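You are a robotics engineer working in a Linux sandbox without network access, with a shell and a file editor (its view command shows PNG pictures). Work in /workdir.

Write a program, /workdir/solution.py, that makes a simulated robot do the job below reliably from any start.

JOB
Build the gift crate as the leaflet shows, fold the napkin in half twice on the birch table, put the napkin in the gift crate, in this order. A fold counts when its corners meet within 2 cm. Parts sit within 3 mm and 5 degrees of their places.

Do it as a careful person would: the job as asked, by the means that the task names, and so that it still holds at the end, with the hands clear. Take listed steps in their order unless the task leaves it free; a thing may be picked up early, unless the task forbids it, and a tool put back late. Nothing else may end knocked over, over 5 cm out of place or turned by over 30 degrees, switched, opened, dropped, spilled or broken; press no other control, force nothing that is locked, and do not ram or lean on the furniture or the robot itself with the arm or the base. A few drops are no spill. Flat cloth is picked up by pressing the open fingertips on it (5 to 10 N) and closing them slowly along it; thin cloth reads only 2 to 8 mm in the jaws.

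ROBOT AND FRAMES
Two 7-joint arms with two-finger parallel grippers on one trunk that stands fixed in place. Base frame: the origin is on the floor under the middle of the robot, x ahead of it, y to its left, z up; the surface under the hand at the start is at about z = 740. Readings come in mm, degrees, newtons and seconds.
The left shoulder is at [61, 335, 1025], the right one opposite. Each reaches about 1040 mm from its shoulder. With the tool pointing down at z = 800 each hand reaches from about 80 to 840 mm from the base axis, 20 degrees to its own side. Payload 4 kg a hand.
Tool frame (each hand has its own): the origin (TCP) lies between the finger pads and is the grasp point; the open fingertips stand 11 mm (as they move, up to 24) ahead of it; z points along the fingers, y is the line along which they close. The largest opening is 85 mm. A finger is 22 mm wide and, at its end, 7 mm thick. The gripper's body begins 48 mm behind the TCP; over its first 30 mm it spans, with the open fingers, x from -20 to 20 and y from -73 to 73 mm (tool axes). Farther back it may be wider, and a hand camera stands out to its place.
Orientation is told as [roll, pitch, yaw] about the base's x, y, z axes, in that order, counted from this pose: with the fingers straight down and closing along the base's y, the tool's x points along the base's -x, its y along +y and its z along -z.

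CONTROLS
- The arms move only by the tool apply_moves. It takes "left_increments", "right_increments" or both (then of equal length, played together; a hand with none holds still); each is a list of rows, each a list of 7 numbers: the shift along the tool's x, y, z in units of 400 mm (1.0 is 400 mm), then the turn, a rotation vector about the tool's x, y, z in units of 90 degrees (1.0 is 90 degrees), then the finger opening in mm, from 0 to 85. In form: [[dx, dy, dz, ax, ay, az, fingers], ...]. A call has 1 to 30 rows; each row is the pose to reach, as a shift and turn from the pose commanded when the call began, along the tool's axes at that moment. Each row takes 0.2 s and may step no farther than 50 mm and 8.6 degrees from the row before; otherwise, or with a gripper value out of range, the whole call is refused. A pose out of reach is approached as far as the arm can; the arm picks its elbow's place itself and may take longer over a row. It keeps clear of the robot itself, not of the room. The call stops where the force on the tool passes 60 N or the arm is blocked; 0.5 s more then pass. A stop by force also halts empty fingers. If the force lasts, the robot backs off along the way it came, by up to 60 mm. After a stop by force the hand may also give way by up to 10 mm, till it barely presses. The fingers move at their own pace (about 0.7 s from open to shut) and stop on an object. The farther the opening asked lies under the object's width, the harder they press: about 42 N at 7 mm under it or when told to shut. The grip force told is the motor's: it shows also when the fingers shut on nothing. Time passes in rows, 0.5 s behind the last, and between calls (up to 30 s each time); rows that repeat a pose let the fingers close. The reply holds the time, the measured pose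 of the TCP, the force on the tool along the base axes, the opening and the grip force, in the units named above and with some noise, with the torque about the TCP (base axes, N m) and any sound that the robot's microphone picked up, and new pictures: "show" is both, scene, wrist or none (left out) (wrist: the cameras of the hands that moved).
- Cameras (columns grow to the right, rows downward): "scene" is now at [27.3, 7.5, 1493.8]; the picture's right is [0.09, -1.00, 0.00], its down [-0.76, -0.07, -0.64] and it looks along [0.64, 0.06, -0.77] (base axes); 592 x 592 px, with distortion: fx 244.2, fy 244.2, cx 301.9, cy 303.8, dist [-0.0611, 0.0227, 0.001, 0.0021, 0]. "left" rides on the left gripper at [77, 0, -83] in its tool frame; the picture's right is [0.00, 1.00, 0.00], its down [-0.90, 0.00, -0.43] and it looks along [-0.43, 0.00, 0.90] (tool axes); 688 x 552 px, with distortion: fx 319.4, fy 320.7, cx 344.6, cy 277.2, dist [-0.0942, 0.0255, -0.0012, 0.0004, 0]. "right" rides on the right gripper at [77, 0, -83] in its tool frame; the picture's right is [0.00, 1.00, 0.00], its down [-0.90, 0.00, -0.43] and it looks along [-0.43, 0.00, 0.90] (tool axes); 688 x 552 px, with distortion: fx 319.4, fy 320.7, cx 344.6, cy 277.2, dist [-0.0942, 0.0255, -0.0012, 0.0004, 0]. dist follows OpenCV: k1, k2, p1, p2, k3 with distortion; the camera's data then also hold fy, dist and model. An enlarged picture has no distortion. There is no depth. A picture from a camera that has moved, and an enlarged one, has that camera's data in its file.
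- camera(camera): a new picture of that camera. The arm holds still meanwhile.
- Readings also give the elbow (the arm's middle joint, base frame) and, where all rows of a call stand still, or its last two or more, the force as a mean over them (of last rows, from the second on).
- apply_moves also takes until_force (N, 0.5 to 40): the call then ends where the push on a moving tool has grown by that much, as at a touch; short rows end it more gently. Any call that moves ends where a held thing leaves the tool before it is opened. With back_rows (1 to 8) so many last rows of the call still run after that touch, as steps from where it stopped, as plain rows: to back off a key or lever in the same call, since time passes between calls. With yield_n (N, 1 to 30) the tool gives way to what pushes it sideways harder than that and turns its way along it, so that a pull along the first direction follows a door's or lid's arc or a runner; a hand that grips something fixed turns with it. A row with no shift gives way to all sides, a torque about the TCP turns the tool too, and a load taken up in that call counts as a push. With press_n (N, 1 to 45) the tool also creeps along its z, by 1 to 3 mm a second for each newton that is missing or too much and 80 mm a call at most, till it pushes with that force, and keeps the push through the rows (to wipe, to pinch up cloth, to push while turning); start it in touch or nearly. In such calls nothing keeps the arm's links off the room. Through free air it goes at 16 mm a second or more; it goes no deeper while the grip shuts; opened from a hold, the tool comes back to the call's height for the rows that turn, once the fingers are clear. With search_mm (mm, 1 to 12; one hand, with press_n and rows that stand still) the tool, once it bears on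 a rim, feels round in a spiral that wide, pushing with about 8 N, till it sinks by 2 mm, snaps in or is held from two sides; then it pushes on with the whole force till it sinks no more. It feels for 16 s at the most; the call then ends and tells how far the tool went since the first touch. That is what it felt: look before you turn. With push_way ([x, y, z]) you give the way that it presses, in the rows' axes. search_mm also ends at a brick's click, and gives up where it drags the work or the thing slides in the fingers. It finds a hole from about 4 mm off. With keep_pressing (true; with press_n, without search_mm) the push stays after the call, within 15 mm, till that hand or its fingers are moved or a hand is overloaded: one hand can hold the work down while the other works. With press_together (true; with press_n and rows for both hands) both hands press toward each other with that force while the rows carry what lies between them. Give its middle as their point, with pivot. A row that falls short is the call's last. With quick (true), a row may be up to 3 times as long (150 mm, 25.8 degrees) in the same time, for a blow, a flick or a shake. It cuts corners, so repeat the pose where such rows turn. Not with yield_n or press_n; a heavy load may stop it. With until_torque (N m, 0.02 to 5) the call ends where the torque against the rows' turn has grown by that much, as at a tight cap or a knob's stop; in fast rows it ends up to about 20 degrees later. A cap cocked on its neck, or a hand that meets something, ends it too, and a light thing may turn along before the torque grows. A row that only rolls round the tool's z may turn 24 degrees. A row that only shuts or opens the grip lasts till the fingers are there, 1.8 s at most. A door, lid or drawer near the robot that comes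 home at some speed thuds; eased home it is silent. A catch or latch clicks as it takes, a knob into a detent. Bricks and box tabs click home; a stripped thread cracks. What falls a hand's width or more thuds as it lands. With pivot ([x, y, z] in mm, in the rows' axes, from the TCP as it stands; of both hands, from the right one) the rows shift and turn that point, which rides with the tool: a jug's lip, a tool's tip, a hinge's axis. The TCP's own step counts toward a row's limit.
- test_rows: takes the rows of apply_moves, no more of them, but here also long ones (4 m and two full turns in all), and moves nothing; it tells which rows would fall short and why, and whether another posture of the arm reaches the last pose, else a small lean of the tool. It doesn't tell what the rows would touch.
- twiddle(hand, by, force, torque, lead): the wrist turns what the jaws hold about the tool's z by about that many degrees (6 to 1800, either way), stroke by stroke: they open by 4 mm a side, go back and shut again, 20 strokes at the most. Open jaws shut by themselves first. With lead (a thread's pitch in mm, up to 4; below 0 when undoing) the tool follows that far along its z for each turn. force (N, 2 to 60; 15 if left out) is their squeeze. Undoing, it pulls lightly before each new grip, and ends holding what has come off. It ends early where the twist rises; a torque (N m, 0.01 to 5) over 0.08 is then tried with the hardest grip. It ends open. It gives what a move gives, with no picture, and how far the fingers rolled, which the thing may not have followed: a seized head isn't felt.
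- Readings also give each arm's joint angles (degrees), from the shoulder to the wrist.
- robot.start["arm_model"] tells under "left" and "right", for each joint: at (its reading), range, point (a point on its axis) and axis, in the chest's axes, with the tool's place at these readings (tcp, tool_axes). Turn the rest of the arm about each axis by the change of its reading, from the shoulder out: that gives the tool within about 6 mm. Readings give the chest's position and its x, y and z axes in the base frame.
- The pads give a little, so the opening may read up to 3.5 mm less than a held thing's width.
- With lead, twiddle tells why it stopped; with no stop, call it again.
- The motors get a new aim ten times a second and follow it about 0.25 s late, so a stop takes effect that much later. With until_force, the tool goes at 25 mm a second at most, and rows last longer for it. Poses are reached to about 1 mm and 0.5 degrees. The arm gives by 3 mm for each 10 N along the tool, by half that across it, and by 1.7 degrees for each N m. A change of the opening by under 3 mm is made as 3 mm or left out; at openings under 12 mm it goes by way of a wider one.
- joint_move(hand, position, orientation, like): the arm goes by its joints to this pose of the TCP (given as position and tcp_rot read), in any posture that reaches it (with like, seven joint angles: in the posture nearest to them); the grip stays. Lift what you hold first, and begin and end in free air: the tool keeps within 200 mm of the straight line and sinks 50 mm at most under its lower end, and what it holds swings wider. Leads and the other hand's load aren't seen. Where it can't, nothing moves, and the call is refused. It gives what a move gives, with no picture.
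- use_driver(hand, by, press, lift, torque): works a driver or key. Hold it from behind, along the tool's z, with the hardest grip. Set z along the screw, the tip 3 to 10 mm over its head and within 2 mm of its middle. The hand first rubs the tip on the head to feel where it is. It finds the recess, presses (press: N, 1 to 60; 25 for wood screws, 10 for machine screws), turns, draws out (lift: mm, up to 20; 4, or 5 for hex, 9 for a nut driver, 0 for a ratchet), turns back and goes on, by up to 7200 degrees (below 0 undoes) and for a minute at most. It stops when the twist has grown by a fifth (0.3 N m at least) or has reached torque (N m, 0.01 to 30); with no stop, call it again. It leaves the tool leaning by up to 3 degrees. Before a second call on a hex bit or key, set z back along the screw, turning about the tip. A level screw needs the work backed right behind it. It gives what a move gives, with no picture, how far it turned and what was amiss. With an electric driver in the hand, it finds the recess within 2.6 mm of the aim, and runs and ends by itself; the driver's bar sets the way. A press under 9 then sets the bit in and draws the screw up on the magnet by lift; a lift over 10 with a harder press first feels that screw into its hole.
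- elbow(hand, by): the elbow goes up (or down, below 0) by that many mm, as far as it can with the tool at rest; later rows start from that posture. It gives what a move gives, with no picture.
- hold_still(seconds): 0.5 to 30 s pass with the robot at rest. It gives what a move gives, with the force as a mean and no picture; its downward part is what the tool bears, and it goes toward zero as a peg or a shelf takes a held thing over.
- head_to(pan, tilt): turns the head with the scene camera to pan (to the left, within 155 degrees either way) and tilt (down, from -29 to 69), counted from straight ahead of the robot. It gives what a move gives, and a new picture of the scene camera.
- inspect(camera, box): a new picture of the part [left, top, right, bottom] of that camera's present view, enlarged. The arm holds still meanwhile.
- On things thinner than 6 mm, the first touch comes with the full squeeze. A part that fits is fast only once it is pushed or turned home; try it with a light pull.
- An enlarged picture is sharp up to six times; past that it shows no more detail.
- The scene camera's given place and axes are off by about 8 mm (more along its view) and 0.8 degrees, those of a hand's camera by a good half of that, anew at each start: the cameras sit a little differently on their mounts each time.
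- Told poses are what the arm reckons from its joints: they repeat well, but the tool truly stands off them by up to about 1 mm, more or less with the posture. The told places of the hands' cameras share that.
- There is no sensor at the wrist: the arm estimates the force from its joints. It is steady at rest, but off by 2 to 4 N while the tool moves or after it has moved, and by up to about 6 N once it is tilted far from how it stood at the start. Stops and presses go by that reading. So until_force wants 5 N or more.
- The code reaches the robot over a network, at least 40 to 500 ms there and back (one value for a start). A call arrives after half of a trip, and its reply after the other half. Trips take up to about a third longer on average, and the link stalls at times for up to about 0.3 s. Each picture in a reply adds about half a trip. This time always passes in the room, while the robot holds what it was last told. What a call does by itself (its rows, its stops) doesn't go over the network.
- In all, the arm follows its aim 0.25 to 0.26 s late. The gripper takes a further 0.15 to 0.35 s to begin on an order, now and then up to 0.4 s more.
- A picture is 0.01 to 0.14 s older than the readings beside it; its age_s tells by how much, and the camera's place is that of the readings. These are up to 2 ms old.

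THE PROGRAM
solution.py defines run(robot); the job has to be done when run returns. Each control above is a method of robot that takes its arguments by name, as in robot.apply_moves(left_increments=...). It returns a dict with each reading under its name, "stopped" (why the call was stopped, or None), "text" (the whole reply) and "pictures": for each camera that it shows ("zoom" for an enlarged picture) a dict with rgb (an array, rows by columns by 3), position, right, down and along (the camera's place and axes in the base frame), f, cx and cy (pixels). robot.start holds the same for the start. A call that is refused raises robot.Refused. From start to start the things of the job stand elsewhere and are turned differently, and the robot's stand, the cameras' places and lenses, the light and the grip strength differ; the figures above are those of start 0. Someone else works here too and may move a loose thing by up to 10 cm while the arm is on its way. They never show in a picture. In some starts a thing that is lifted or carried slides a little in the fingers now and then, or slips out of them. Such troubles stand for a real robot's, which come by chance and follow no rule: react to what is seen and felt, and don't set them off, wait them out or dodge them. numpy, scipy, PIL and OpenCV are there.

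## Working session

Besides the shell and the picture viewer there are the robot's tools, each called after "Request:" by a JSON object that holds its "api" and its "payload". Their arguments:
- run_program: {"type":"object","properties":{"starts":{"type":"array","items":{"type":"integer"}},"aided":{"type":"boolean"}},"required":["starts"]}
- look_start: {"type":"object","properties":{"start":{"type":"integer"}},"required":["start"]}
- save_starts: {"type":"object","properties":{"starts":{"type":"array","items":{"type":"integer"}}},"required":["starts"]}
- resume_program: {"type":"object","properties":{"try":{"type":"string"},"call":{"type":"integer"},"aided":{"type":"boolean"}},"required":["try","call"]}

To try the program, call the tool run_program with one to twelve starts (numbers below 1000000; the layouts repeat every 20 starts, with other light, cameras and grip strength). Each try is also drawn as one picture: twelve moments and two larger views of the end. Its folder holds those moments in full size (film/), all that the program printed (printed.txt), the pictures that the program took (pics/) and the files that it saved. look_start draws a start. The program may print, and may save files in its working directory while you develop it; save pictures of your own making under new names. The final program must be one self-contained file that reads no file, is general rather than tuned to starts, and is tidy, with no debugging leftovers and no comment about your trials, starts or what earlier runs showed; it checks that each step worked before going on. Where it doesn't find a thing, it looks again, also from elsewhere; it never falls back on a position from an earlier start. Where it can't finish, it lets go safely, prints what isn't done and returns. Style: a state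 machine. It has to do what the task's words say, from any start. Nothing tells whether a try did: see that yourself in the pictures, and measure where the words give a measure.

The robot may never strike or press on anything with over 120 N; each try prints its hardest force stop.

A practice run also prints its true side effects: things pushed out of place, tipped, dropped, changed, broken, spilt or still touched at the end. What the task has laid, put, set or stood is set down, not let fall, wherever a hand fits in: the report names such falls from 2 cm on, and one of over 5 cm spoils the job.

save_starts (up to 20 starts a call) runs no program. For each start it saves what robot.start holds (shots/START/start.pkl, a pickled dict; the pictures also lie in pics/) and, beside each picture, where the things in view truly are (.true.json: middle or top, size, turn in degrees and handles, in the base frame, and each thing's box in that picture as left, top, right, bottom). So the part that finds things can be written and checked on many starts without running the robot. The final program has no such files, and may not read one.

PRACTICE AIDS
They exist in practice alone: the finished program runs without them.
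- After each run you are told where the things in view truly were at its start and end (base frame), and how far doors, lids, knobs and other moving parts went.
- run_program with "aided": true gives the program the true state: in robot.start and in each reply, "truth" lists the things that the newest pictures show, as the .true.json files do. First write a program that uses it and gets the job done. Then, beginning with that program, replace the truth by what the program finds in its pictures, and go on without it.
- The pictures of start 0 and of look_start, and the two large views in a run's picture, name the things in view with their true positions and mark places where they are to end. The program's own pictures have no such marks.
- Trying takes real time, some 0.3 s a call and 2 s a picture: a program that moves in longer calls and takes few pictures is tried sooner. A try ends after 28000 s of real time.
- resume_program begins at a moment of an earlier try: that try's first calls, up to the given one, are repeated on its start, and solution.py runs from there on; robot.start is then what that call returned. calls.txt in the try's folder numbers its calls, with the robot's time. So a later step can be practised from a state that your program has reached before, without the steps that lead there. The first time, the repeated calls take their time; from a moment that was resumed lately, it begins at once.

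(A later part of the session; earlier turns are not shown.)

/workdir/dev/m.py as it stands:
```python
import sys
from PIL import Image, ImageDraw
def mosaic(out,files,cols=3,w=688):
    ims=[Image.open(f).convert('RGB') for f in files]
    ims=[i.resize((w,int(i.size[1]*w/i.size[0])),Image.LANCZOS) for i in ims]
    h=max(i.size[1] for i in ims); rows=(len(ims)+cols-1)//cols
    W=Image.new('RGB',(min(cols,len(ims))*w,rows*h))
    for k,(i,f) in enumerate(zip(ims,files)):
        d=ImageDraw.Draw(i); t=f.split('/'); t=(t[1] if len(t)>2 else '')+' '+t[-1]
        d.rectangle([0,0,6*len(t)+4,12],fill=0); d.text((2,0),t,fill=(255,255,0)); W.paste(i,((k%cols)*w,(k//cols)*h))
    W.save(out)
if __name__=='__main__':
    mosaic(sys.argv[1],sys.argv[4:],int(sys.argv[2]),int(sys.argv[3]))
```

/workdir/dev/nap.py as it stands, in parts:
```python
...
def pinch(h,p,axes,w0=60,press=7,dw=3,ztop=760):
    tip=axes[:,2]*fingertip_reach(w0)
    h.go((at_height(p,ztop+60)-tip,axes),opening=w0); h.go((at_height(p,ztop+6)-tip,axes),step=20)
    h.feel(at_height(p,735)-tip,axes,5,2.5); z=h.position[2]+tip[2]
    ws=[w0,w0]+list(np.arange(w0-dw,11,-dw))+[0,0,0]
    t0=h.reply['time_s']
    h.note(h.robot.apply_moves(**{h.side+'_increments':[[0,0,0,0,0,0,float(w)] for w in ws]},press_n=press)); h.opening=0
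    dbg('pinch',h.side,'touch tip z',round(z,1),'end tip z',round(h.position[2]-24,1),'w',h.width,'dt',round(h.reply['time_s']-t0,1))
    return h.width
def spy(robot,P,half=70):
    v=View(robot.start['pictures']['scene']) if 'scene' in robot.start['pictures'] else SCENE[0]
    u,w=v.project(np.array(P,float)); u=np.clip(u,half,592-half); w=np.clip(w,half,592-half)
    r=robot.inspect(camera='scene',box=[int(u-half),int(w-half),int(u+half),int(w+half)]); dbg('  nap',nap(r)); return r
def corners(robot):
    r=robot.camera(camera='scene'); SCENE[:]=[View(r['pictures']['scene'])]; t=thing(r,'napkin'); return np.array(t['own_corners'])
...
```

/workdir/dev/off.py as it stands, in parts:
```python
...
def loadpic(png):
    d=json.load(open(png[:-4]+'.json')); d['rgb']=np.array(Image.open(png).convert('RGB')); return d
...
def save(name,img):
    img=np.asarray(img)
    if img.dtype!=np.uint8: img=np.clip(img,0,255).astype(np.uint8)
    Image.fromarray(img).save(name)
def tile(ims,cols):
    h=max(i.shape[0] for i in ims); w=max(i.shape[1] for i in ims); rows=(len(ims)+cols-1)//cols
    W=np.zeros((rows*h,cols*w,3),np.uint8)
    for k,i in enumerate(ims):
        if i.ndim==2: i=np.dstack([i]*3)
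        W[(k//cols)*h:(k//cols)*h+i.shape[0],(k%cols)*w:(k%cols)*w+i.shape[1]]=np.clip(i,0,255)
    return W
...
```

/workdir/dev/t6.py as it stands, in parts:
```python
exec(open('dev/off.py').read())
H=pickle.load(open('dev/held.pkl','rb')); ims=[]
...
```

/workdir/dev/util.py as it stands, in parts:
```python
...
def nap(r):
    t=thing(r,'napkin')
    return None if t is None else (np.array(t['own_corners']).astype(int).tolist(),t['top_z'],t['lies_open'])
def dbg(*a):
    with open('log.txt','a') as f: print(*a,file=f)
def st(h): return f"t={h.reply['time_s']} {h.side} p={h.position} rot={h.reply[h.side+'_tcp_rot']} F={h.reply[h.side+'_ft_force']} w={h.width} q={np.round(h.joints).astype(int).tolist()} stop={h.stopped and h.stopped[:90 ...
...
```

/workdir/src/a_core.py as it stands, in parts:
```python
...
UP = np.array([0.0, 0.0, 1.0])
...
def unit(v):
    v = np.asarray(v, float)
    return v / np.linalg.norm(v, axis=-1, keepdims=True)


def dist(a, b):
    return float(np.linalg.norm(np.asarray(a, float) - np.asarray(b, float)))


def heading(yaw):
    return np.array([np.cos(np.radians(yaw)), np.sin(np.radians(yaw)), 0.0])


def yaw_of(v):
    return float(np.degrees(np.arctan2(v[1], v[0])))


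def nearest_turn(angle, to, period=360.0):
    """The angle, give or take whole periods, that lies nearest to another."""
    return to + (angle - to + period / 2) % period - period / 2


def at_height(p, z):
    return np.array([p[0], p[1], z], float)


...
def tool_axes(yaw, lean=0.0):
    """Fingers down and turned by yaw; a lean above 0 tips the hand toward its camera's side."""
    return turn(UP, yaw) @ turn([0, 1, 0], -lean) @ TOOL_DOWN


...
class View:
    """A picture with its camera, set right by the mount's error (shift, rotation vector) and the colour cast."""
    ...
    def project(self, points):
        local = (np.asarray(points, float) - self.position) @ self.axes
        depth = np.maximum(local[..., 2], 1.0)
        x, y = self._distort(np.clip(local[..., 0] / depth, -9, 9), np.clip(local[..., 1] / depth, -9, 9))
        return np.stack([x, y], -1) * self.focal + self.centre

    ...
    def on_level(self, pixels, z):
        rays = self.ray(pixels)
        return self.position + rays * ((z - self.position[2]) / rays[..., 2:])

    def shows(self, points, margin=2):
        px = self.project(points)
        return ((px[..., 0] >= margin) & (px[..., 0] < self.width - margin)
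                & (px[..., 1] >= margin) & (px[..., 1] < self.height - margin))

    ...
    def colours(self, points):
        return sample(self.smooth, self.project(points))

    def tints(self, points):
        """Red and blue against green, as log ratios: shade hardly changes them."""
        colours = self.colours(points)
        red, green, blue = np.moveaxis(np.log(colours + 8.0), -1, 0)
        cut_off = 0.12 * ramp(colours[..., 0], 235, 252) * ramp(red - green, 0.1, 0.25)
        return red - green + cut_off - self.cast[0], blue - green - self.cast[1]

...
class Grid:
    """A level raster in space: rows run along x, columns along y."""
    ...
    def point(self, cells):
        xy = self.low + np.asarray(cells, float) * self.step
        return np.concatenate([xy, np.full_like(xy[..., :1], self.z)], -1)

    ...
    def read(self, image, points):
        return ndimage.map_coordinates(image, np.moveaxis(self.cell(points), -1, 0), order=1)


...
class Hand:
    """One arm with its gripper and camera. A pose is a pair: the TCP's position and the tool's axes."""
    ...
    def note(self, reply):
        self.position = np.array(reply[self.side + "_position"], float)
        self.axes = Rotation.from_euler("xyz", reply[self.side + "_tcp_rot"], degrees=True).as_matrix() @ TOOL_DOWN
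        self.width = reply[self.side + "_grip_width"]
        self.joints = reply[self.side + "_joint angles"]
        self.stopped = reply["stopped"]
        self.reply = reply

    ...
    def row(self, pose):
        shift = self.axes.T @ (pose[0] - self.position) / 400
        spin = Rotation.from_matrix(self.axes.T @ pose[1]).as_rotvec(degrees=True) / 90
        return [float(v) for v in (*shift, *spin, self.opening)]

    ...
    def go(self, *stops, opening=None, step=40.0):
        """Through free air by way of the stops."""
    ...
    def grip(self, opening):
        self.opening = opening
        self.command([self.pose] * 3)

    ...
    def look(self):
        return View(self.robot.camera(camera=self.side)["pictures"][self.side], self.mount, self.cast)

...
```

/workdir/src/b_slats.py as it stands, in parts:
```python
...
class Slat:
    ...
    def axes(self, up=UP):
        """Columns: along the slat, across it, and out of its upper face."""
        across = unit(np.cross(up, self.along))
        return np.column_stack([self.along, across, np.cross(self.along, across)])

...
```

View /workdir/v/a.png

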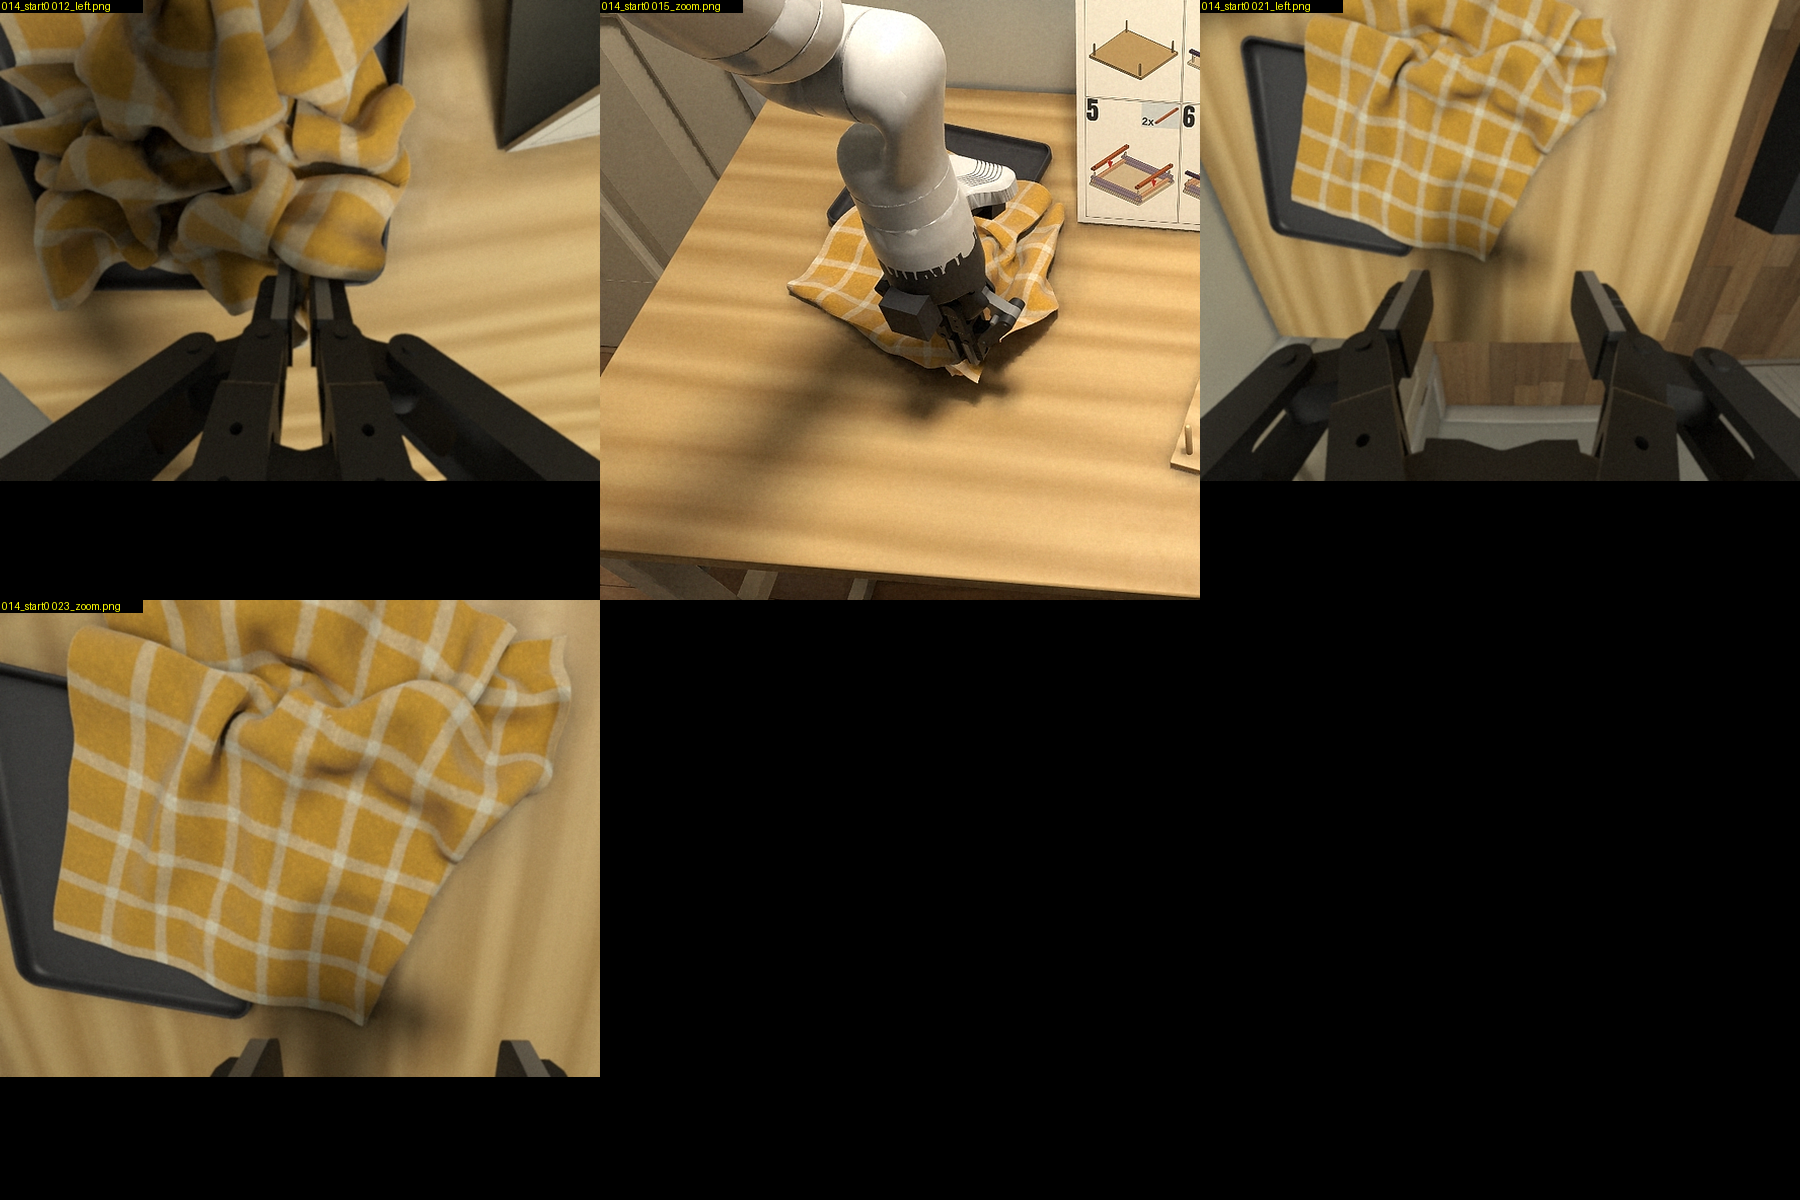

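```bash
cd /workdir; cat >> dev/nap.py <<'EOF'
def tz(h,z): return at_height(h.position,z+24)
def hzoom(h,box=(230,200,460,384)): h.robot.inspect(camera=h.side,box=list(box))
def release(h,w=40,z=742):
    h.go((tz(h,z),h.axes),step=15); h.grip(w); h.go((tz(h,790),h.axes),step=15)
EOF
cat > dev/e9.py <<'EOF'
def run(robot):
    L=Hand(robot,'left'); R=Hand(robot,'right')
    for w0,inset,across in ((20,24,0),(30,30,0),(40,36,0),(24,18,1),(34,22,1)):
        C=corners(robot); c0=C[0]; e1=unit(at_height(C[1]-c0,0)); e3=unit(at_height(C[3]-c0,0)); d=unit(e1+e3)
        yaw=nearest_turn(yaw_of(d)+90*(1-across),150,180)
        if across: inset=w0/2+10
        dbg('TEST',w0,inset,across,yaw,c0)
        pinch(L,c0+d*inset,tool_axes(yaw),w0,dw=2,ztop=745)
        L.go((tz(L,775),L.axes),step=15); hzoom(L); dbg(st(L),corners(robot)[0])
        release(L,w0); dbg(corners(robot)[0])
EOF
sed -i 's/np.arange(w0-dw,11,-dw)/np.arange(w0-dw,11,-dw)[:25]/' dev/nap.py; sh dev/mk e9
```

```text
(no output)
```

Request:
{"api": "resume_program", "payload": {"try": "014_start0", "call": 16, "aided": true}}

```text
start 0: the program ran to its end; ended at 116 s after 60 calls; force stops 0; side effects: none; picture: runs/015_start0/film.png
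truly, at the start (base frame, mm): gift crate middle [453.0, -53.0, 770.0], turned -102.0 degrees; purple slat middle [298.0, -368.0, 752.0], turned -90.0 degrees; purple slat middle [334.0, -370.0, 752.0], turned -90.0 degrees; orange slat middle [511.0, -368.0, 752.0], turned -90.0 degrees; orange slat middle [547.0, -370.0, 752.0], turned -90.0 degrees; purple slat middle [369.0, -372.0, 752.0], turned -90.0 degrees; purple slat middle [405.0, -368.0, 752.0], turned -90.0 degrees; orange slat middle [582.0, -372.0, 752.0], turned -90.0 degrees; orange slat middle [780.0, -375.0, 744.0], turned -71.0 degrees; purple slat middle [440.0, -370.0, 752.0], turned -90.0 degrees; purple slat middle [476.0, -372.0, 752.0], turned -90.0 degrees; napkin middle [671.0, 378.0, 759.0], its own corners [[612.0, 483.0, 745.0], [576.0, 305.0, 756.0], [726.0, 270.0, 745.0], [768.0, 447.0, 745.0]], 30% lying open; birch table top [548.0, 50.0, 740.0], turned -90.0 degrees; gift crate top [453.0, -53.0, 751.0], turned -102.0 degrees; crate leaflet middle [725.0, 7.0, 873.0], turned -91.0 degrees; slat board middle [458.0, -370.0, 744.0], turned -90.0 degrees
truly, at the end (base frame, mm): gift crate middle [453.0, -53.0, 770.0], turned -102.0 degrees; purple slat middle [298.0, -368.0, 752.0], turned -90.0 degrees; purple slat middle [334.0, -370.0, 752.0], turned -90.0 degrees; orange slat middle [511.0, -368.0, 752.0], turned -90.0 degrees; orange slat middle [547.0, -370.0, 752.0], turned -90.0 degrees; purple slat middle [369.0, -372.0, 752.0], turned -90.0 degrees; purple slat middle [405.0, -368.0, 752.0], turned -90.0 degrees; orange slat middle [582.0, -372.0, 752.0], turned -90.0 degrees; orange slat middle [780.0, -375.0, 744.0], turned -71.0 degrees; purple slat middle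 [440.0, -370.0, 752.0], turned -90.0 degrees; purple slat middle [476.0, -372.0, 752.0], turned -90.0 degrees; napkin middle [558.0, 356.0, 748.0], its own corners [[594.0, 484.0, 741.0], [392.0, 266.0, 742.0], [644.0, 269.0, 741.0], [695.0, 468.0, 745.0]], 65% lying open; birch table top [548.0, 50.0, 740.0], turned -90.0 degrees; gift crate top [453.0, -53.0, 751.0], turned -102.0 degrees; napkin tray middle [701.0, 365.0, 748.0], turned -107.0 degrees; slat board middle [458.0, -370.0, 744.0], turned -90.0 degrees
```

```bash
cd /workdir; cat runs/015_start0/log.txt; rm -f v/a.png; python3 dev/m.py v/a.png 3 500 $(ls runs/015_start0/pics/*zoom.png | tail -5)
```

```text
TEST 20 24 0 197.6907049394054 [578. 466. 741.]
pinch left touch tip z 757.1 end tip z 752.4 w 0.0 dt 4.3
t=52.1 left p=[585.2 443.7 799.3] rot=[-0.2, 0.3, -162.2] F=[-1.2, 1.7, 0.3] w=0.0 q=[-4, 46, 14, 86, -14, 49, 5] stop=None [579. 470. 741.]
[581. 470. 741.]
TEST 30 30 0 199.208164873942 [581. 470. 741.]
pinch left touch tip z 756.4 end tip z 750.4 w 0.0 dt 3.8
t=64.8 left p=[591.4 442.4 799.9] rot=[-0.2, 0.1, -160.9] F=[-0.8, 0.0, 0.9] w=0.0 q=[-4, 47, 14, 85, -13, 50, 3] stop=None [580. 472. 741.]
[583. 470. 741.]
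TEST 40 36 0 201.34437643508295 [583. 470. 741.]
pinch left touch tip z 756.4 end tip z 750.9 w 0.0 dt 4.7
t=78.8 left p=[596.1 435.8 799.3] rot=[0.3, 0.2, -158.5] F=[1.0, 1.1, -0.1] w=0.0 q=[-3, 47, 14, 84, -14, 50, 0] stop=None [583. 474. 741.]
[584. 473. 741.]
TEST 24 22.0 1 113.46969016108395 [584. 473. 741.]
pinch left touch tip z 741.9 end tip z 741.6 w 1.7 dt 6.2
t=96.7 left p=[593.1 453.  795.6] rot=[0.2, 0.0, 113.9] F=[0.4, 0.3, -0.1] w=1.7 q=[-18, 48, -9, 83, 9, 50, 72] stop=None [595. 480. 741.]
[596. 479. 741.]
TEST 34 27.0 1 109.12707244601938 [596. 479. 741.]
pinch left touch tip z 756.7 end tip z 742.1 w 1.7 dt 5.9
t=111.9 left p=[608.4 455.  797.2] rot=[-0.7, 0.0, 109.1] F=[-0.7, 1.1, -0.9] w=1.7 q=[-19, 49, -11, 80, 11, 51, 76] stop=None [592. 482. 741.]
[594. 484. 741.]
```

View /workdir/v/a.png

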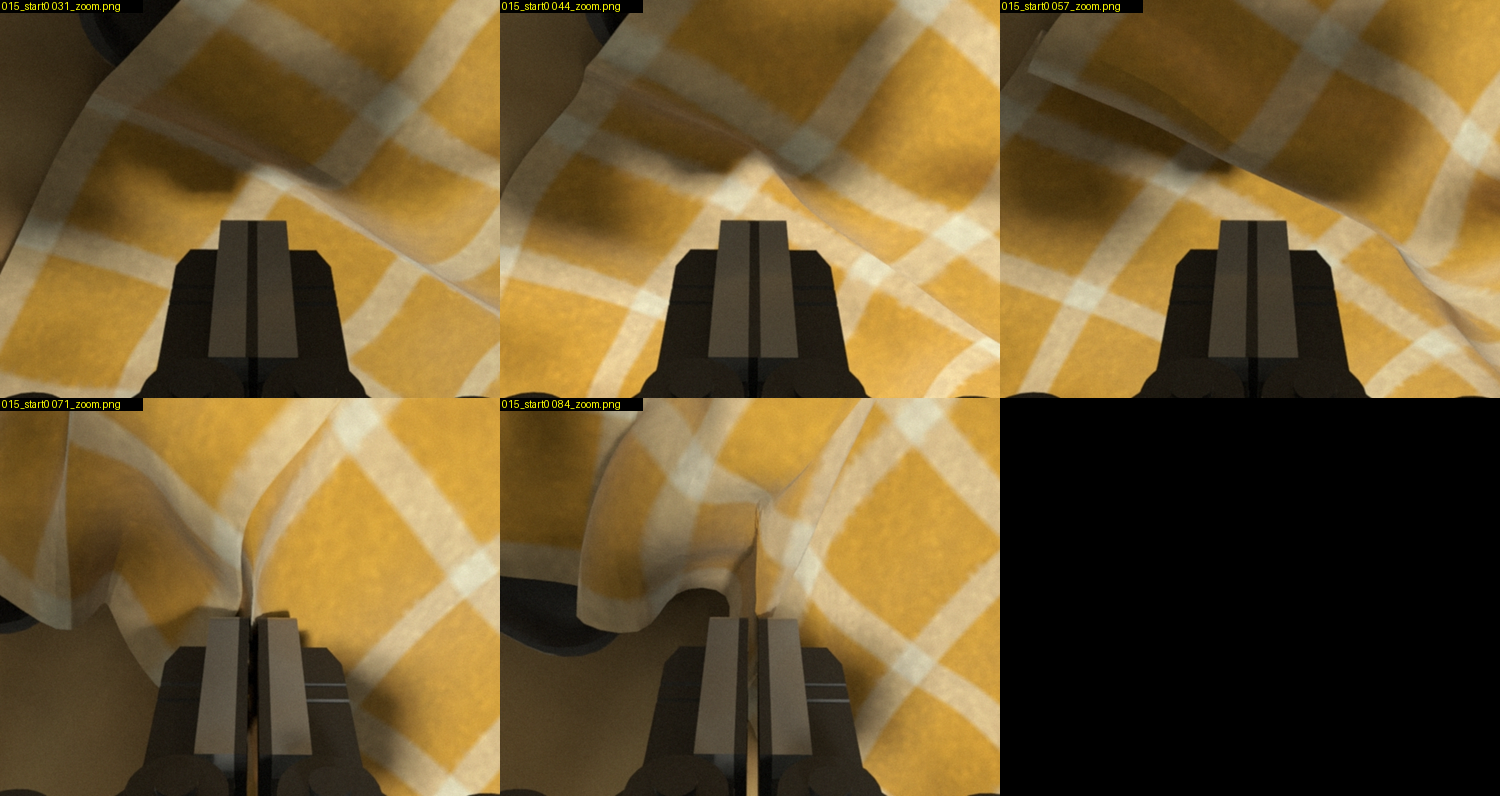

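```bash
cd /workdir; cat >> dev/nap.py <<'EOF'
def tip(h): return h.position+h.axes[:,2]*24
def P(p,axes): return (np.array(p,float)-axes[:,2]*24,axes)
def flat(v): return unit(at_height(v,0))
def play(L,R,A,B,**kw):
    for k in range(0,len(A),28):
        r=L.robot.apply_moves(left_increments=[L.row(p) for p in A[k:k+28]],right_increments=[R.row(p) for p in B[k:k+28]],**kw)
        L.note(r); R.note(r)
        if r['stopped']: dbg('STOP',r['stopped']); return False
    return True
def ways(L,R,ls,rs,step=25):
    from scipy.spatial.transform import Slerp
    A,B=[L.pose],[R.pose]
    for l,r in zip(ls,rs):
        a0,b0=A[-1],B[-1]
        n=int(np.ceil(max(dist(l[0],a0[0])/step,dist(r[0],b0[0])/step,*(np.degrees(Rotation.from_matrix(p[1].T@q[1]).magnitude())/7 for p,q in ((a0,l),(b0,r))),1e-3)))
        for X,p,q in ((A,a0,l),(B,b0,r)):
            S=Slerp([0,1],Rotation.from_matrix([p[1],q[1]]))
            X+=[(p[0]+(q[0]-p[0])*t,S(t).as_matrix()) for t in np.arange(1,n+1)/n]
    return play(L,R,A[1:],B[1:])
EOF
cat > dev/e10.py <<'EOF'
def run(robot):
    L=Hand(robot,'left'); R=Hand(robot,'right')
    L.go((np.array([560,520,950.]),tool_axes(60)))
    C=corners(robot); e=flat(C[0]-C[1]); n=np.cross(e,UP)
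    d=flat(C[3]-C[1]); dbg(yaw_of(e),yaw_of(d))
    pinch(R,C[1]+d*24,tool_axes(yaw_of(e)-180),24,dw=2,ztop=745)
    R.go(P([*tip(R)[:2],755],R.axes),P([380,205,755],R.axes),step=15); hzoom(R); dbg(st(R))
    C=corners(robot); dbg(C); e=flat(C[0]-C[1]); n=np.cross(e,UP)
    pinch(L,C[0]-e*13+n*19,tool_axes(yaw_of(e)),24,dw=2,ztop=745)
    L.go(P([*tip(L)[:2],755],L.axes),step=15); hzoom(L); dbg(st(L),dist(tip(L),tip(R)))
    spy(robot,[480,330,760],90)
    ways(L,R,[P([*tip(L)[:2],900],L.axes),P([540,405,1060],tool_axes(90))],[P([*tip(R)[:2],900],R.axes),P([540,140,1060],tool_axes(-90))])
    dbg(st(L));dbg(st(R)); dbg(corners(robot)); spy(robot,[540,270,900],120)
EOF
sh dev/mk e10
```

```text
(no output)
```

Request:
{"api": "resume_program", "payload": {"try": "014_start0", "call": 16, "aided": true}}

```text
start 0: the program ran to its end; ended at 67 s after 19 calls; force stops 0; side effects: none; picture: runs/016_start0/film.png
truly, at the start (base frame, mm): gift crate middle [453.0, -53.0, 770.0], turned -102.0 degrees; purple slat middle [298.0, -368.0, 752.0], turned -90.0 degrees; purple slat middle [334.0, -370.0, 752.0], turned -90.0 degrees; orange slat middle [511.0, -368.0, 752.0], turned -90.0 degrees; orange slat middle [547.0, -370.0, 752.0], turned -90.0 degrees; purple slat middle [369.0, -372.0, 752.0], turned -90.0 degrees; purple slat middle [405.0, -368.0, 752.0], turned -90.0 degrees; orange slat middle [582.0, -372.0, 752.0], turned -90.0 degrees; orange slat middle [780.0, -375.0, 744.0], turned -71.0 degrees; purple slat middle [440.0, -370.0, 752.0], turned -90.0 degrees; purple slat middle [476.0, -372.0, 752.0], turned -90.0 degrees; napkin middle [671.0, 378.0, 759.0], its own corners [[612.0, 483.0, 745.0], [576.0, 305.0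, 756.0], [726.0, 270.0, 745.0], [768.0, 447.0, 745.0]], 30% lying open; birch table top [548.0, 50.0, 740.0], turned -90.0 degrees; gift crate top [453.0, -53.0, 751.0], turned -102.0 degrees; crate leaflet middle [725.0, 7.0, 873.0], turned -91.0 degrees; slat board middle [458.0, -370.0, 744.0], turned -90.0 degrees
truly, at the end (base frame, mm): gift crate middle [453.0, -53.0, 770.0], turned -102.0 degrees; purple slat middle [298.0, -368.0, 752.0], turned -90.0 degrees; purple slat middle [334.0, -370.0, 752.0], turned -90.0 degrees; orange slat middle [511.0, -368.0, 752.0], turned -90.0 degrees; orange slat middle [547.0, -370.0, 752.0], turned -90.0 degrees; purple slat middle [369.0, -372.0, 752.0], turned -90.0 degrees; purple slat middle [405.0, -368.0, 752.0], turned -90.0 degrees; orange slat middle [582.0, -372.0, 752.0], turned -90.0 degrees; orange slat middle [780.0, -375.0, 744.0], turned -71.0 degrees; purple slat middle [440.0, -370.0, 752.0], turned -90.0 degrees; purple slat middle [476.0, -372.0, 752.0], turned -90.0 degrees; napkin middle [552.0, 342.0, 749.0], its own corners [[578.0, 466.0, 741.0], [396.0, 253.0, 743.0], [638.0, 274.0, 741.0], [731.0, 434.0, 745.0]], 63% lying open; birch table top [548.0, 50.0, 740.0], turned -90.0 degrees; gift crate top [453.0, -53.0, 751.0], turned -102.0 degrees; napkin tray middle [672.0, 377.0, 748.0], turned -101.0 degrees; crate leaflet middle [725.0, 7.0, 873.0], turned -91.0 degrees
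```

```bash
cd /workdir; cat > dev/see <<'EOF'
# usage: see run n [cols] [width] [kind]
cd /workdir; d=$(ls -d runs/$(printf %03d $1)_start* | head -1); cat $d/log.txt; cat $d/printed.txt | tail -5; tail -1 $d/calls.txt; rm -f v/a.png; python3 dev/m.py v/a.png ${3:-3} ${4:-500} $(ls $d/pics/*${5:-zoom}.png | tail -$2)
EOF
sh dev/see 16 4 4 450
```

```text
50.7251759265747 26.49740566008687
pinch right touch tip z 742.6 end tip z 742.0 w 0.0 dt 4.1
t=54.9 right p=[378.5 204.5 774.7] rot=[0.1, 0.4, -129.3] F=[1.0, -0.8, 0.7] w=0.0 q=[53, 58, -14, 64, 14, 58, -17] stop=None
[[578. 466. 741.]
 [396. 253. 743.]
 [638. 274. 741.]
 [742. 421. 745.]]
pinch left touch tip z 757.1 end tip z 751.1 w 0.0 dt 3.0
t=62.6 left p=[584.2 444.2 778.9] rot=[-0.3, -0.2, 49.3] F=[-0.6, 1.7, 0.3] w=0.0 q=[-23, 49, -18, 86, 19, 47, 129] stop=None 315.8047381284393
  nap ([[578, 466, 741], [396, 253, 743], [638, 274, 741], [731, 434, 745]], 773.0, 0.63)
t=66.4 left p=[ 550.2  412.3 1052. ] rot=[0.1, 0.0, 81.9] F=[0.9, 1.3, 1.3] w=0.0 q=[-20, 27, -17, 71, 8, 83, 102] stop=None
t=66.4 right p=[ 501.5  156.1 1045.2] rot=[0.0, 0.1, -99.4] F=[-0.8, -1.0, -0.5] w=0.0 q=[47, 62, -18, 4, 18, 114, 32] stop=None
[[578. 466. 741.]
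 [396. 253. 743.]
 [638. 274. 741.]
 [731. 434. 745.]]
  nap ([[578, 466, 741], [396, 253, 743], [638, 274, 741], [731, 434, 745]], 773.0, 0.63)
35 66.5 s inspect
```

View /workdir/v/a.png

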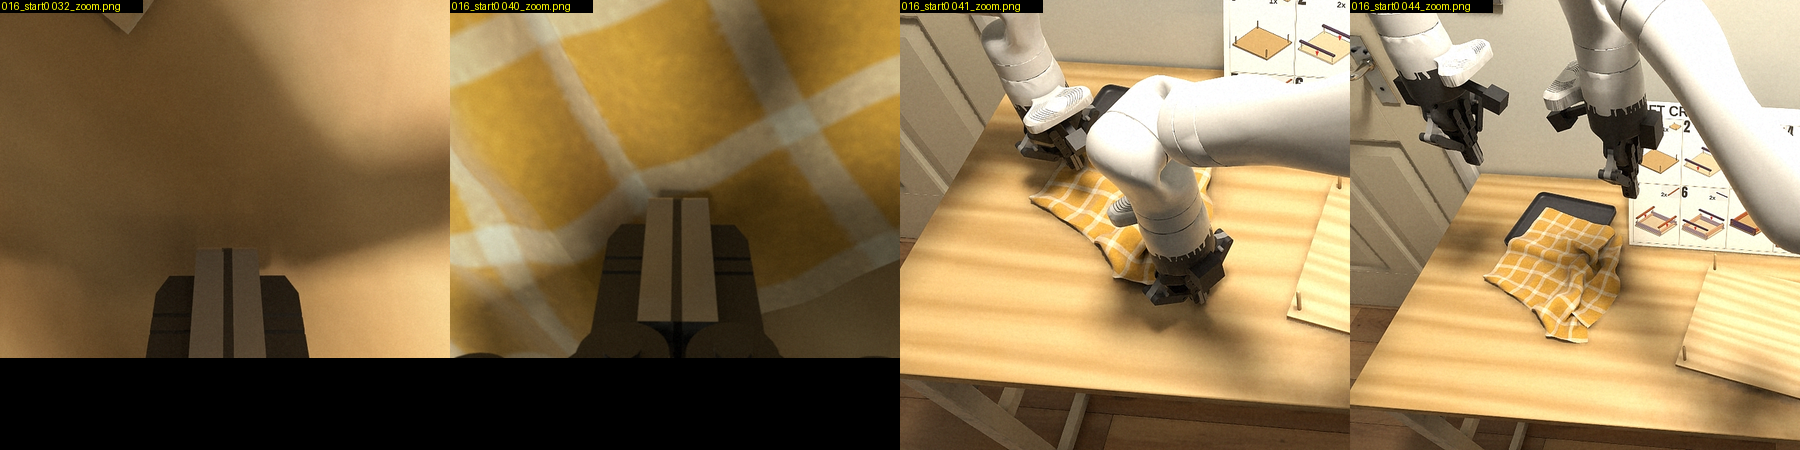

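```bash
cd /workdir; cat > dev/e10.py <<'EOF'
def run(robot):
    L=Hand(robot,'left'); R=Hand(robot,'right')
    L.go((np.array([560,520,950.]),tool_axes(60)))
    for w in (32,40,50):
        C=corners(robot); e=flat(C[0]-C[1]); n=np.cross(e,UP)
        d=flat(C[3]-C[1]); dbg(yaw_of(e),yaw_of(d))
        if pinch(R,C[1]+d*(w/2+12),tool_axes(yaw_of(d)-180),w,dw=2,ztop=745)>0.8: break
    R.go(P([*tip(R)[:2],755],R.axes),P([360,195,755],R.axes),step=15); hzoom(R); dbg(st(R))
    for w in (32,40,50):
        C=corners(robot); dbg(C); e=flat(C[0]-C[1]); n=np.cross(e,UP)
        if pinch(L,C[0]-e*13+n*(w/2+6),tool_axes(yaw_of(e)),w,dw=2,ztop=745)>0.8: break
    L.go(P([*tip(L)[:2],755],L.axes),step=15); hzoom(L); dbg(st(L),dist(tip(L),tip(R)))
    spy(robot,[480,330,760],90)
    ways(L,R,[P([*tip(L)[:2],900],L.axes),P([540,405,1060],tool_axes(90))],[P([*tip(R)[:2],900],R.axes),P([540,140,1060],tool_axes(-90,-25))])
    dbg(st(L));dbg(st(R)); dbg(corners(robot)); spy(robot,[540,270,900],120)
EOF
sh dev/mk e10
```

```text
(no output)
```

Request:
{"api": "resume_program", "payload": {"try": "014_start0", "call": 16, "aided": true}}

```text
start 0: the program ran to its end; ended at 98 s after 24 calls; force stops 0; side effects: gift napkin is still touched; picture: runs/017_start0/film.png
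truly, at the start (base frame, mm): gift crate middle [453.0, -53.0, 770.0], turned -102.0 degrees; purple slat middle [298.0, -368.0, 752.0], turned -90.0 degrees; purple slat middle [334.0, -370.0, 752.0], turned -90.0 degrees; orange slat middle [511.0, -368.0, 752.0], turned -90.0 degrees; orange slat middle [547.0, -370.0, 752.0], turned -90.0 degrees; purple slat middle [369.0, -372.0, 752.0], turned -90.0 degrees; purple slat middle [405.0, -368.0, 752.0], turned -90.0 degrees; orange slat middle [582.0, -372.0, 752.0], turned -90.0 degrees; orange slat middle [780.0, -375.0, 744.0], turned -71.0 degrees; purple slat middle [440.0, -370.0, 752.0], turned -90.0 degrees; purple slat middle [476.0, -372.0, 752.0], turned -90.0 degrees; napkin middle [671.0, 378.0, 759.0], its own corners [[612.0, 483.0, 745.0], [576.0, 305.0, 756.0], [726.0, 270.0, 745.0], [768.0, 447.0, 745.0]], 30% lying open; birch table top [548.0, 50.0, 740.0], turned -90.0 degrees; gift crate top [453.0, -53.0, 751.0], turned -102.0 degrees; crate leaflet middle [725.0, 7.0, 873.0], turned -91.0 degrees; slat board middle [458.0, -370.0, 744.0], turned -90.0 degrees
truly, at the end (base frame, mm): gift crate middle [453.0, -53.0, 770.0], turned -102.0 degrees; purple slat middle [298.0, -368.0, 752.0], turned -90.0 degrees; purple slat middle [334.0, -370.0, 752.0], turned -90.0 degrees; orange slat middle [511.0, -368.0, 752.0], turned -90.0 degrees; orange slat middle [547.0, -370.0, 752.0], turned -90.0 degrees; purple slat middle [369.0, -372.0, 752.0], turned -90.0 degrees; purple slat middle [405.0, -368.0, 752.0], turned -90.0 degrees; orange slat middle [582.0, -372.0, 752.0], turned -90.0 degrees; orange slat middle [780.0, -375.0, 744.0], turned -71.0 degrees; purple slat middle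 [440.0, -370.0, 752.0], turned -90.0 degrees; purple slat middle [476.0, -372.0, 752.0], turned -90.0 degrees; napkin middle [533.0, 387.0, 928.0], its own corners [[525.0, 437.0, 915.0], [487.0, 382.0, 777.0], [551.0, 392.0, 775.0], [598.0, 442.0, 933.0]], 11% lying open; birch table top [548.0, 50.0, 740.0], turned -90.0 degrees; gift crate top [453.0, -53.0, 751.0], turned -102.0 degrees; crate leaflet middle [725.0, 7.0, 873.0], turned -91.0 degrees; napkin tray middle [672.0, 377.0, 748.0], turned -101.0 degrees
```

```bash
cd /workdir; sh dev/see 17 4 4 450
```

```text
50.7251759265747 26.49740566008687
pinch right touch tip z 741.9 end tip z 742.4 w 1.7 dt 8.5
t=59.4 right p=[358.6 193.7 774. ] rot=[-0.2, -0.1, -153.8] F=[-0.3, -0.9, 1.3] w=1.1 q=[56, 56, -9, 70, 9, 55, -40] stop=None
[[521. 436. 741.]
 [337. 190. 742.]
 [618. 255. 741.]
 [689. 419. 745.]]
pinch left touch tip z 741.9 end tip z 741.7 w 0.3 dt 10.6
[[535. 427. 740.]
 [337. 190. 742.]
 [618. 255. 741.]
 [685. 415. 745.]]
pinch left touch tip z 741.7 end tip z 741.7 w 2.0 dt 14.5
t=94.1 left p=[546.8 400.8 776.5] rot=[0.1, 0.0, 50.1] F=[-0.3, 1.0, 0.3] w=2.0 q=[-20, 46, -18, 96, 20, 42, 121] stop=None 279.8562658052701
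  nap ([[549, 411, 741], [337, 190, 742], [618, 254, 741], [658, 430, 745]], 770.0, 0.62)
t=98.0 left p=[ 540.1  404.5 1084.9] rot=[-0.2, -0.2, 89.8] F=[0.5, 0.5, 1.3] w=2.0 q=[-19, 25, -16, 68, 7, 87, 94] stop=None
t=98.0 right p=[ 540.8  130.1 1081.8] rot=[-0.1, 24.9, -89.8] F=[-0.3, -1.8, -1.0] w=0.0 q=[22, 43, -34, 46, 5, 77, 46] stop=None
[[524. 437. 915.]
 [487. 376. 777.]
 [552. 389. 775.]
 [595. 443. 932.]]
  nap ([[525, 437, 915], [488, 380, 777], [552, 392, 775], [597, 442, 932]], 1070.0, 0.11)
40 98.2 s inspect
```

View /workdir/v/a.png

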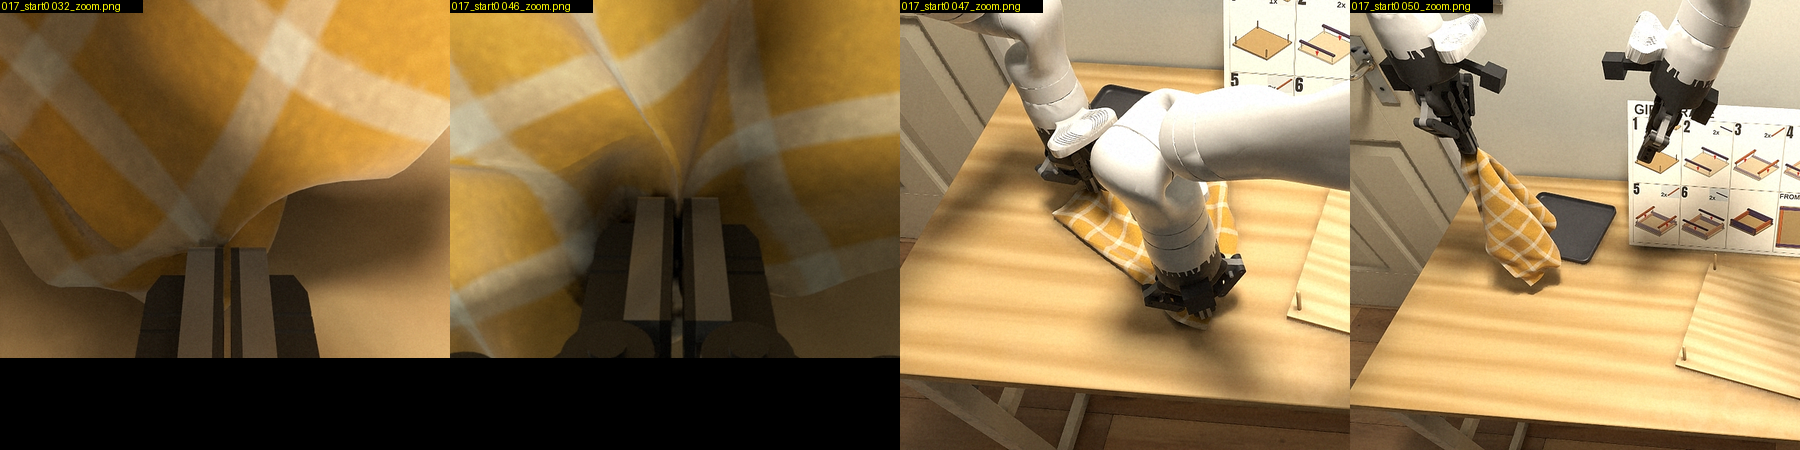

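```bash
cd /workdir; cat > /tmp/a.py <<'EOF'
exec(open('dev/off.py').read())
ims=[]
for p,C in (('runs/014_start0/pics/023_zoom.png',[[578,466,741],[403,252,741],[638,275,741],[742,421,745]]),('runs/017_start0/pics/047_zoom.png',[[549, 411, 741], [337, 190, 742], [618, 254, 741], [658, 430, 745]]),('runs/017_start0/pics/050_zoom.png',[[525, 437, 915], [488, 380, 777], [552, 392, 775], [597, 442, 932]])):
    v=View(loadpic(p)); im=v.rgb.copy()
    for k,q in enumerate(v.project(np.array(C,float))):
        cv2.circle(im,tuple(int(x) for x in q),5,(255,0,0),2); cv2.putText(im,str(k),(int(q[0])+6,int(q[1])),0,0.7,(255,0,0),2)
    ims.append(im)
    if '014' in p: print(v.on_level(np.array([[55,330],[365,420],[70,40]])*688/600,745))
save('v/a.png',tile(ims,3))
EOF
rm -f v/a.png; python3 /tmp/a.py
```

```text
[[739.91 410.54 745.  ]
 [517.03 485.82 745.  ]
 [674.69 244.79 745.  ]]
```

View /workdir/v/a.png

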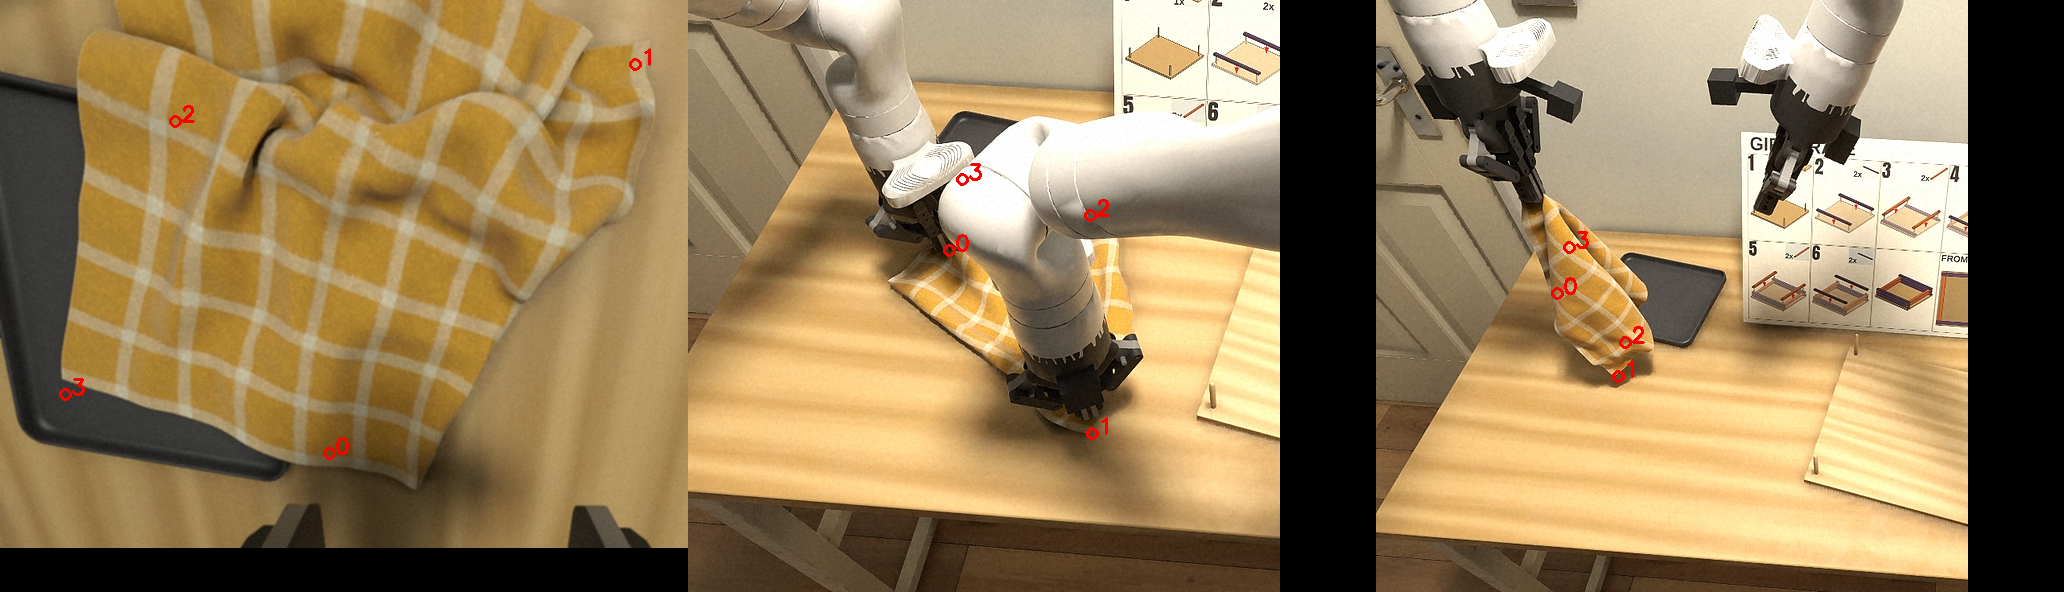

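```bash
cd /workdir; cat >> dev/nap.py <<'EOF'
def outline(v):
    g=Grid((150,-50),(850,700),742,1.5); r,b=v.tints(g.points)
    m=(b<-0.62)&(r>0.1)&(r<0.45)&v.shows(g.points)&(v.colours(g.points).sum(-1)>90)
    m=ndimage.binary_opening(m,iterations=2); m=ndimage.binary_closing(m,iterations=6); m=ndimage.binary_fill_holes(m)
    l,n=ndimage.label(m); m=l==1+np.argmax(ndimage.sum(m,l,range(1,n+1)))
    return g.point(np.argwhere(m))
def extreme(pts,a):
    p=pts[np.argmax(pts@heading(a))]; near=pts[np.linalg.norm(pts-p,axis=1)<50]
    return p,flat(near.mean(0)-p)
def survey(L,p=(470,260,1040),yaw=90):
    L.go((np.array(p,float),tool_axes(yaw)),opening=85); v=L.look(); dbg('  nap',nap(L.robot.camera(camera='scene'))); return outline(v)
EOF
cat > dev/e10.py <<'EOF'
def run(robot):
    L=Hand(robot,'left'); R=Hand(robot,'right')
    pts=survey(L,(520,260,1040)); a,da=extreme(pts,-140); b,db=extreme(pts,130); dbg(a,da,b,db)
    L.go((np.array([560,520,950.]),tool_axes(60)))
    e=flat(b-a); w=44
    pinch(R,a+da*(w/2+16),tool_axes(yaw_of(da)-180),w,dw=2,ztop=745)
    R.go(P([*tip(R)[:2],755],R.axes),step=15); hzoom(R); dbg(st(R))
    pinch(L,b+db*(w/2+16),tool_axes(yaw_of(db)+180),w,dw=2,ztop=745)
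    L.go(P([*tip(L)[:2],755],L.axes),step=15); hzoom(L); dbg(st(L),dist(tip(L),tip(R)))
    corners(robot)
    al,ar=tool_axes(90),tool_axes(-90,-25); yl,yr=385,150
    ways(L,R,[P([*tip(L)[:2],900],L.axes),P([560,yl,1060],al)],[P([*tip(R)[:2],900],R.axes),P([560,yr,1060],ar)])
    dbg(st(L));dbg(st(R)); dbg(corners(robot)); spy(robot,[540,270,900],120)
    ways(L,R,[P([560,yl,1030],al),P([320,yl,760],al)],[P([560,yr,1030],ar),P([320,yr,760],ar)],20)
    dbg(st(L));dbg(st(R)); spy(robot,[420,270,760],120)
    ways(L,R,[P([320,yl,744],al)],[P([320,yr,748],ar)],20)
    L.opening=R.opening=44; play(L,R,[L.pose]*3,[R.pose]*3)
    ways(L,R,[P([320,yl,900],al)],[P([320,yr,900],ar)],20)
    R.go((np.array([400,-100,1000.]),tool_axes(-90)))
    survey(L,(440,200,1040))
EOF
sh dev/mk e10
```

```text
(no output)
```

Request:
{"api": "resume_program", "payload": {"try": "014_start0", "call": 16, "aided": true}}

```text
start 0: the program ran to its end; ended at 99 s after 30 calls; force stops 0; side effects: none; picture: runs/018_start0/film.png
truly, at the start (base frame, mm): gift crate middle [453.0, -53.0, 770.0], turned -102.0 degrees; purple slat middle [298.0, -368.0, 752.0], turned -90.0 degrees; purple slat middle [334.0, -370.0, 752.0], turned -90.0 degrees; orange slat middle [511.0, -368.0, 752.0], turned -90.0 degrees; orange slat middle [547.0, -370.0, 752.0], turned -90.0 degrees; purple slat middle [369.0, -372.0, 752.0], turned -90.0 degrees; purple slat middle [405.0, -368.0, 752.0], turned -90.0 degrees; orange slat middle [582.0, -372.0, 752.0], turned -90.0 degrees; orange slat middle [780.0, -375.0, 744.0], turned -71.0 degrees; purple slat middle [440.0, -370.0, 752.0], turned -90.0 degrees; purple slat middle [476.0, -372.0, 752.0], turned -90.0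 degrees; napkin middle [671.0, 378.0, 759.0], its own corners [[612.0, 483.0, 745.0], [576.0, 305.0, 756.0], [726.0, 270.0, 745.0], [768.0, 447.0, 745.0]], 30% lying open; birch table top [548.0, 50.0, 740.0], turned -90.0 degrees; gift crate top [453.0, -53.0, 751.0], turned -102.0 degrees; crate leaflet middle [725.0, 7.0, 873.0], turned -91.0 degrees; slat board middle [458.0, -370.0, 744.0], turned -90.0 degrees
truly, at the end (base frame, mm): gift crate middle [453.0, -53.0, 770.0], turned -102.0 degrees; purple slat middle [298.0, -368.0, 752.0], turned -90.0 degrees; purple slat middle [334.0, -370.0, 752.0], turned -90.0 degrees; orange slat middle [511.0, -368.0, 752.0], turned -90.0 degrees; orange slat middle [547.0, -370.0, 752.0], turned -90.0 degrees; purple slat middle [369.0, -372.0, 752.0], turned -90.0 degrees; purple slat middle [405.0, -368.0, 752.0], turned -90.0 degrees; orange slat middle [582.0, -372.0, 752.0], turned -90.0 degrees; orange slat middle [780.0, -375.0, 744.0], turned -71.0 degrees; purple slat middle [440.0, -370.0, 752.0], turned -90.0 degrees; purple slat middle [476.0, -372.0, 752.0], turned -90.0 degrees; napkin middle [380.0, 301.0, 749.0], its own corners [[365.0, 361.0, 741.0], [288.0, 177.0, 752.0], [515.0, 177.0, 742.0], [456.0, 362.0, 741.0]], 53% lying open; birch table top [548.0, 50.0, 740.0], turned -90.0 degrees; gift crate top [453.0, -53.0, 751.0], turned -102.0 degrees; slat board middle [458.0, -370.0, 744.0], turned -90.0 degrees; crate leaflet middle [725.0, 7.0, 873.0], turned -91.0 degrees
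```

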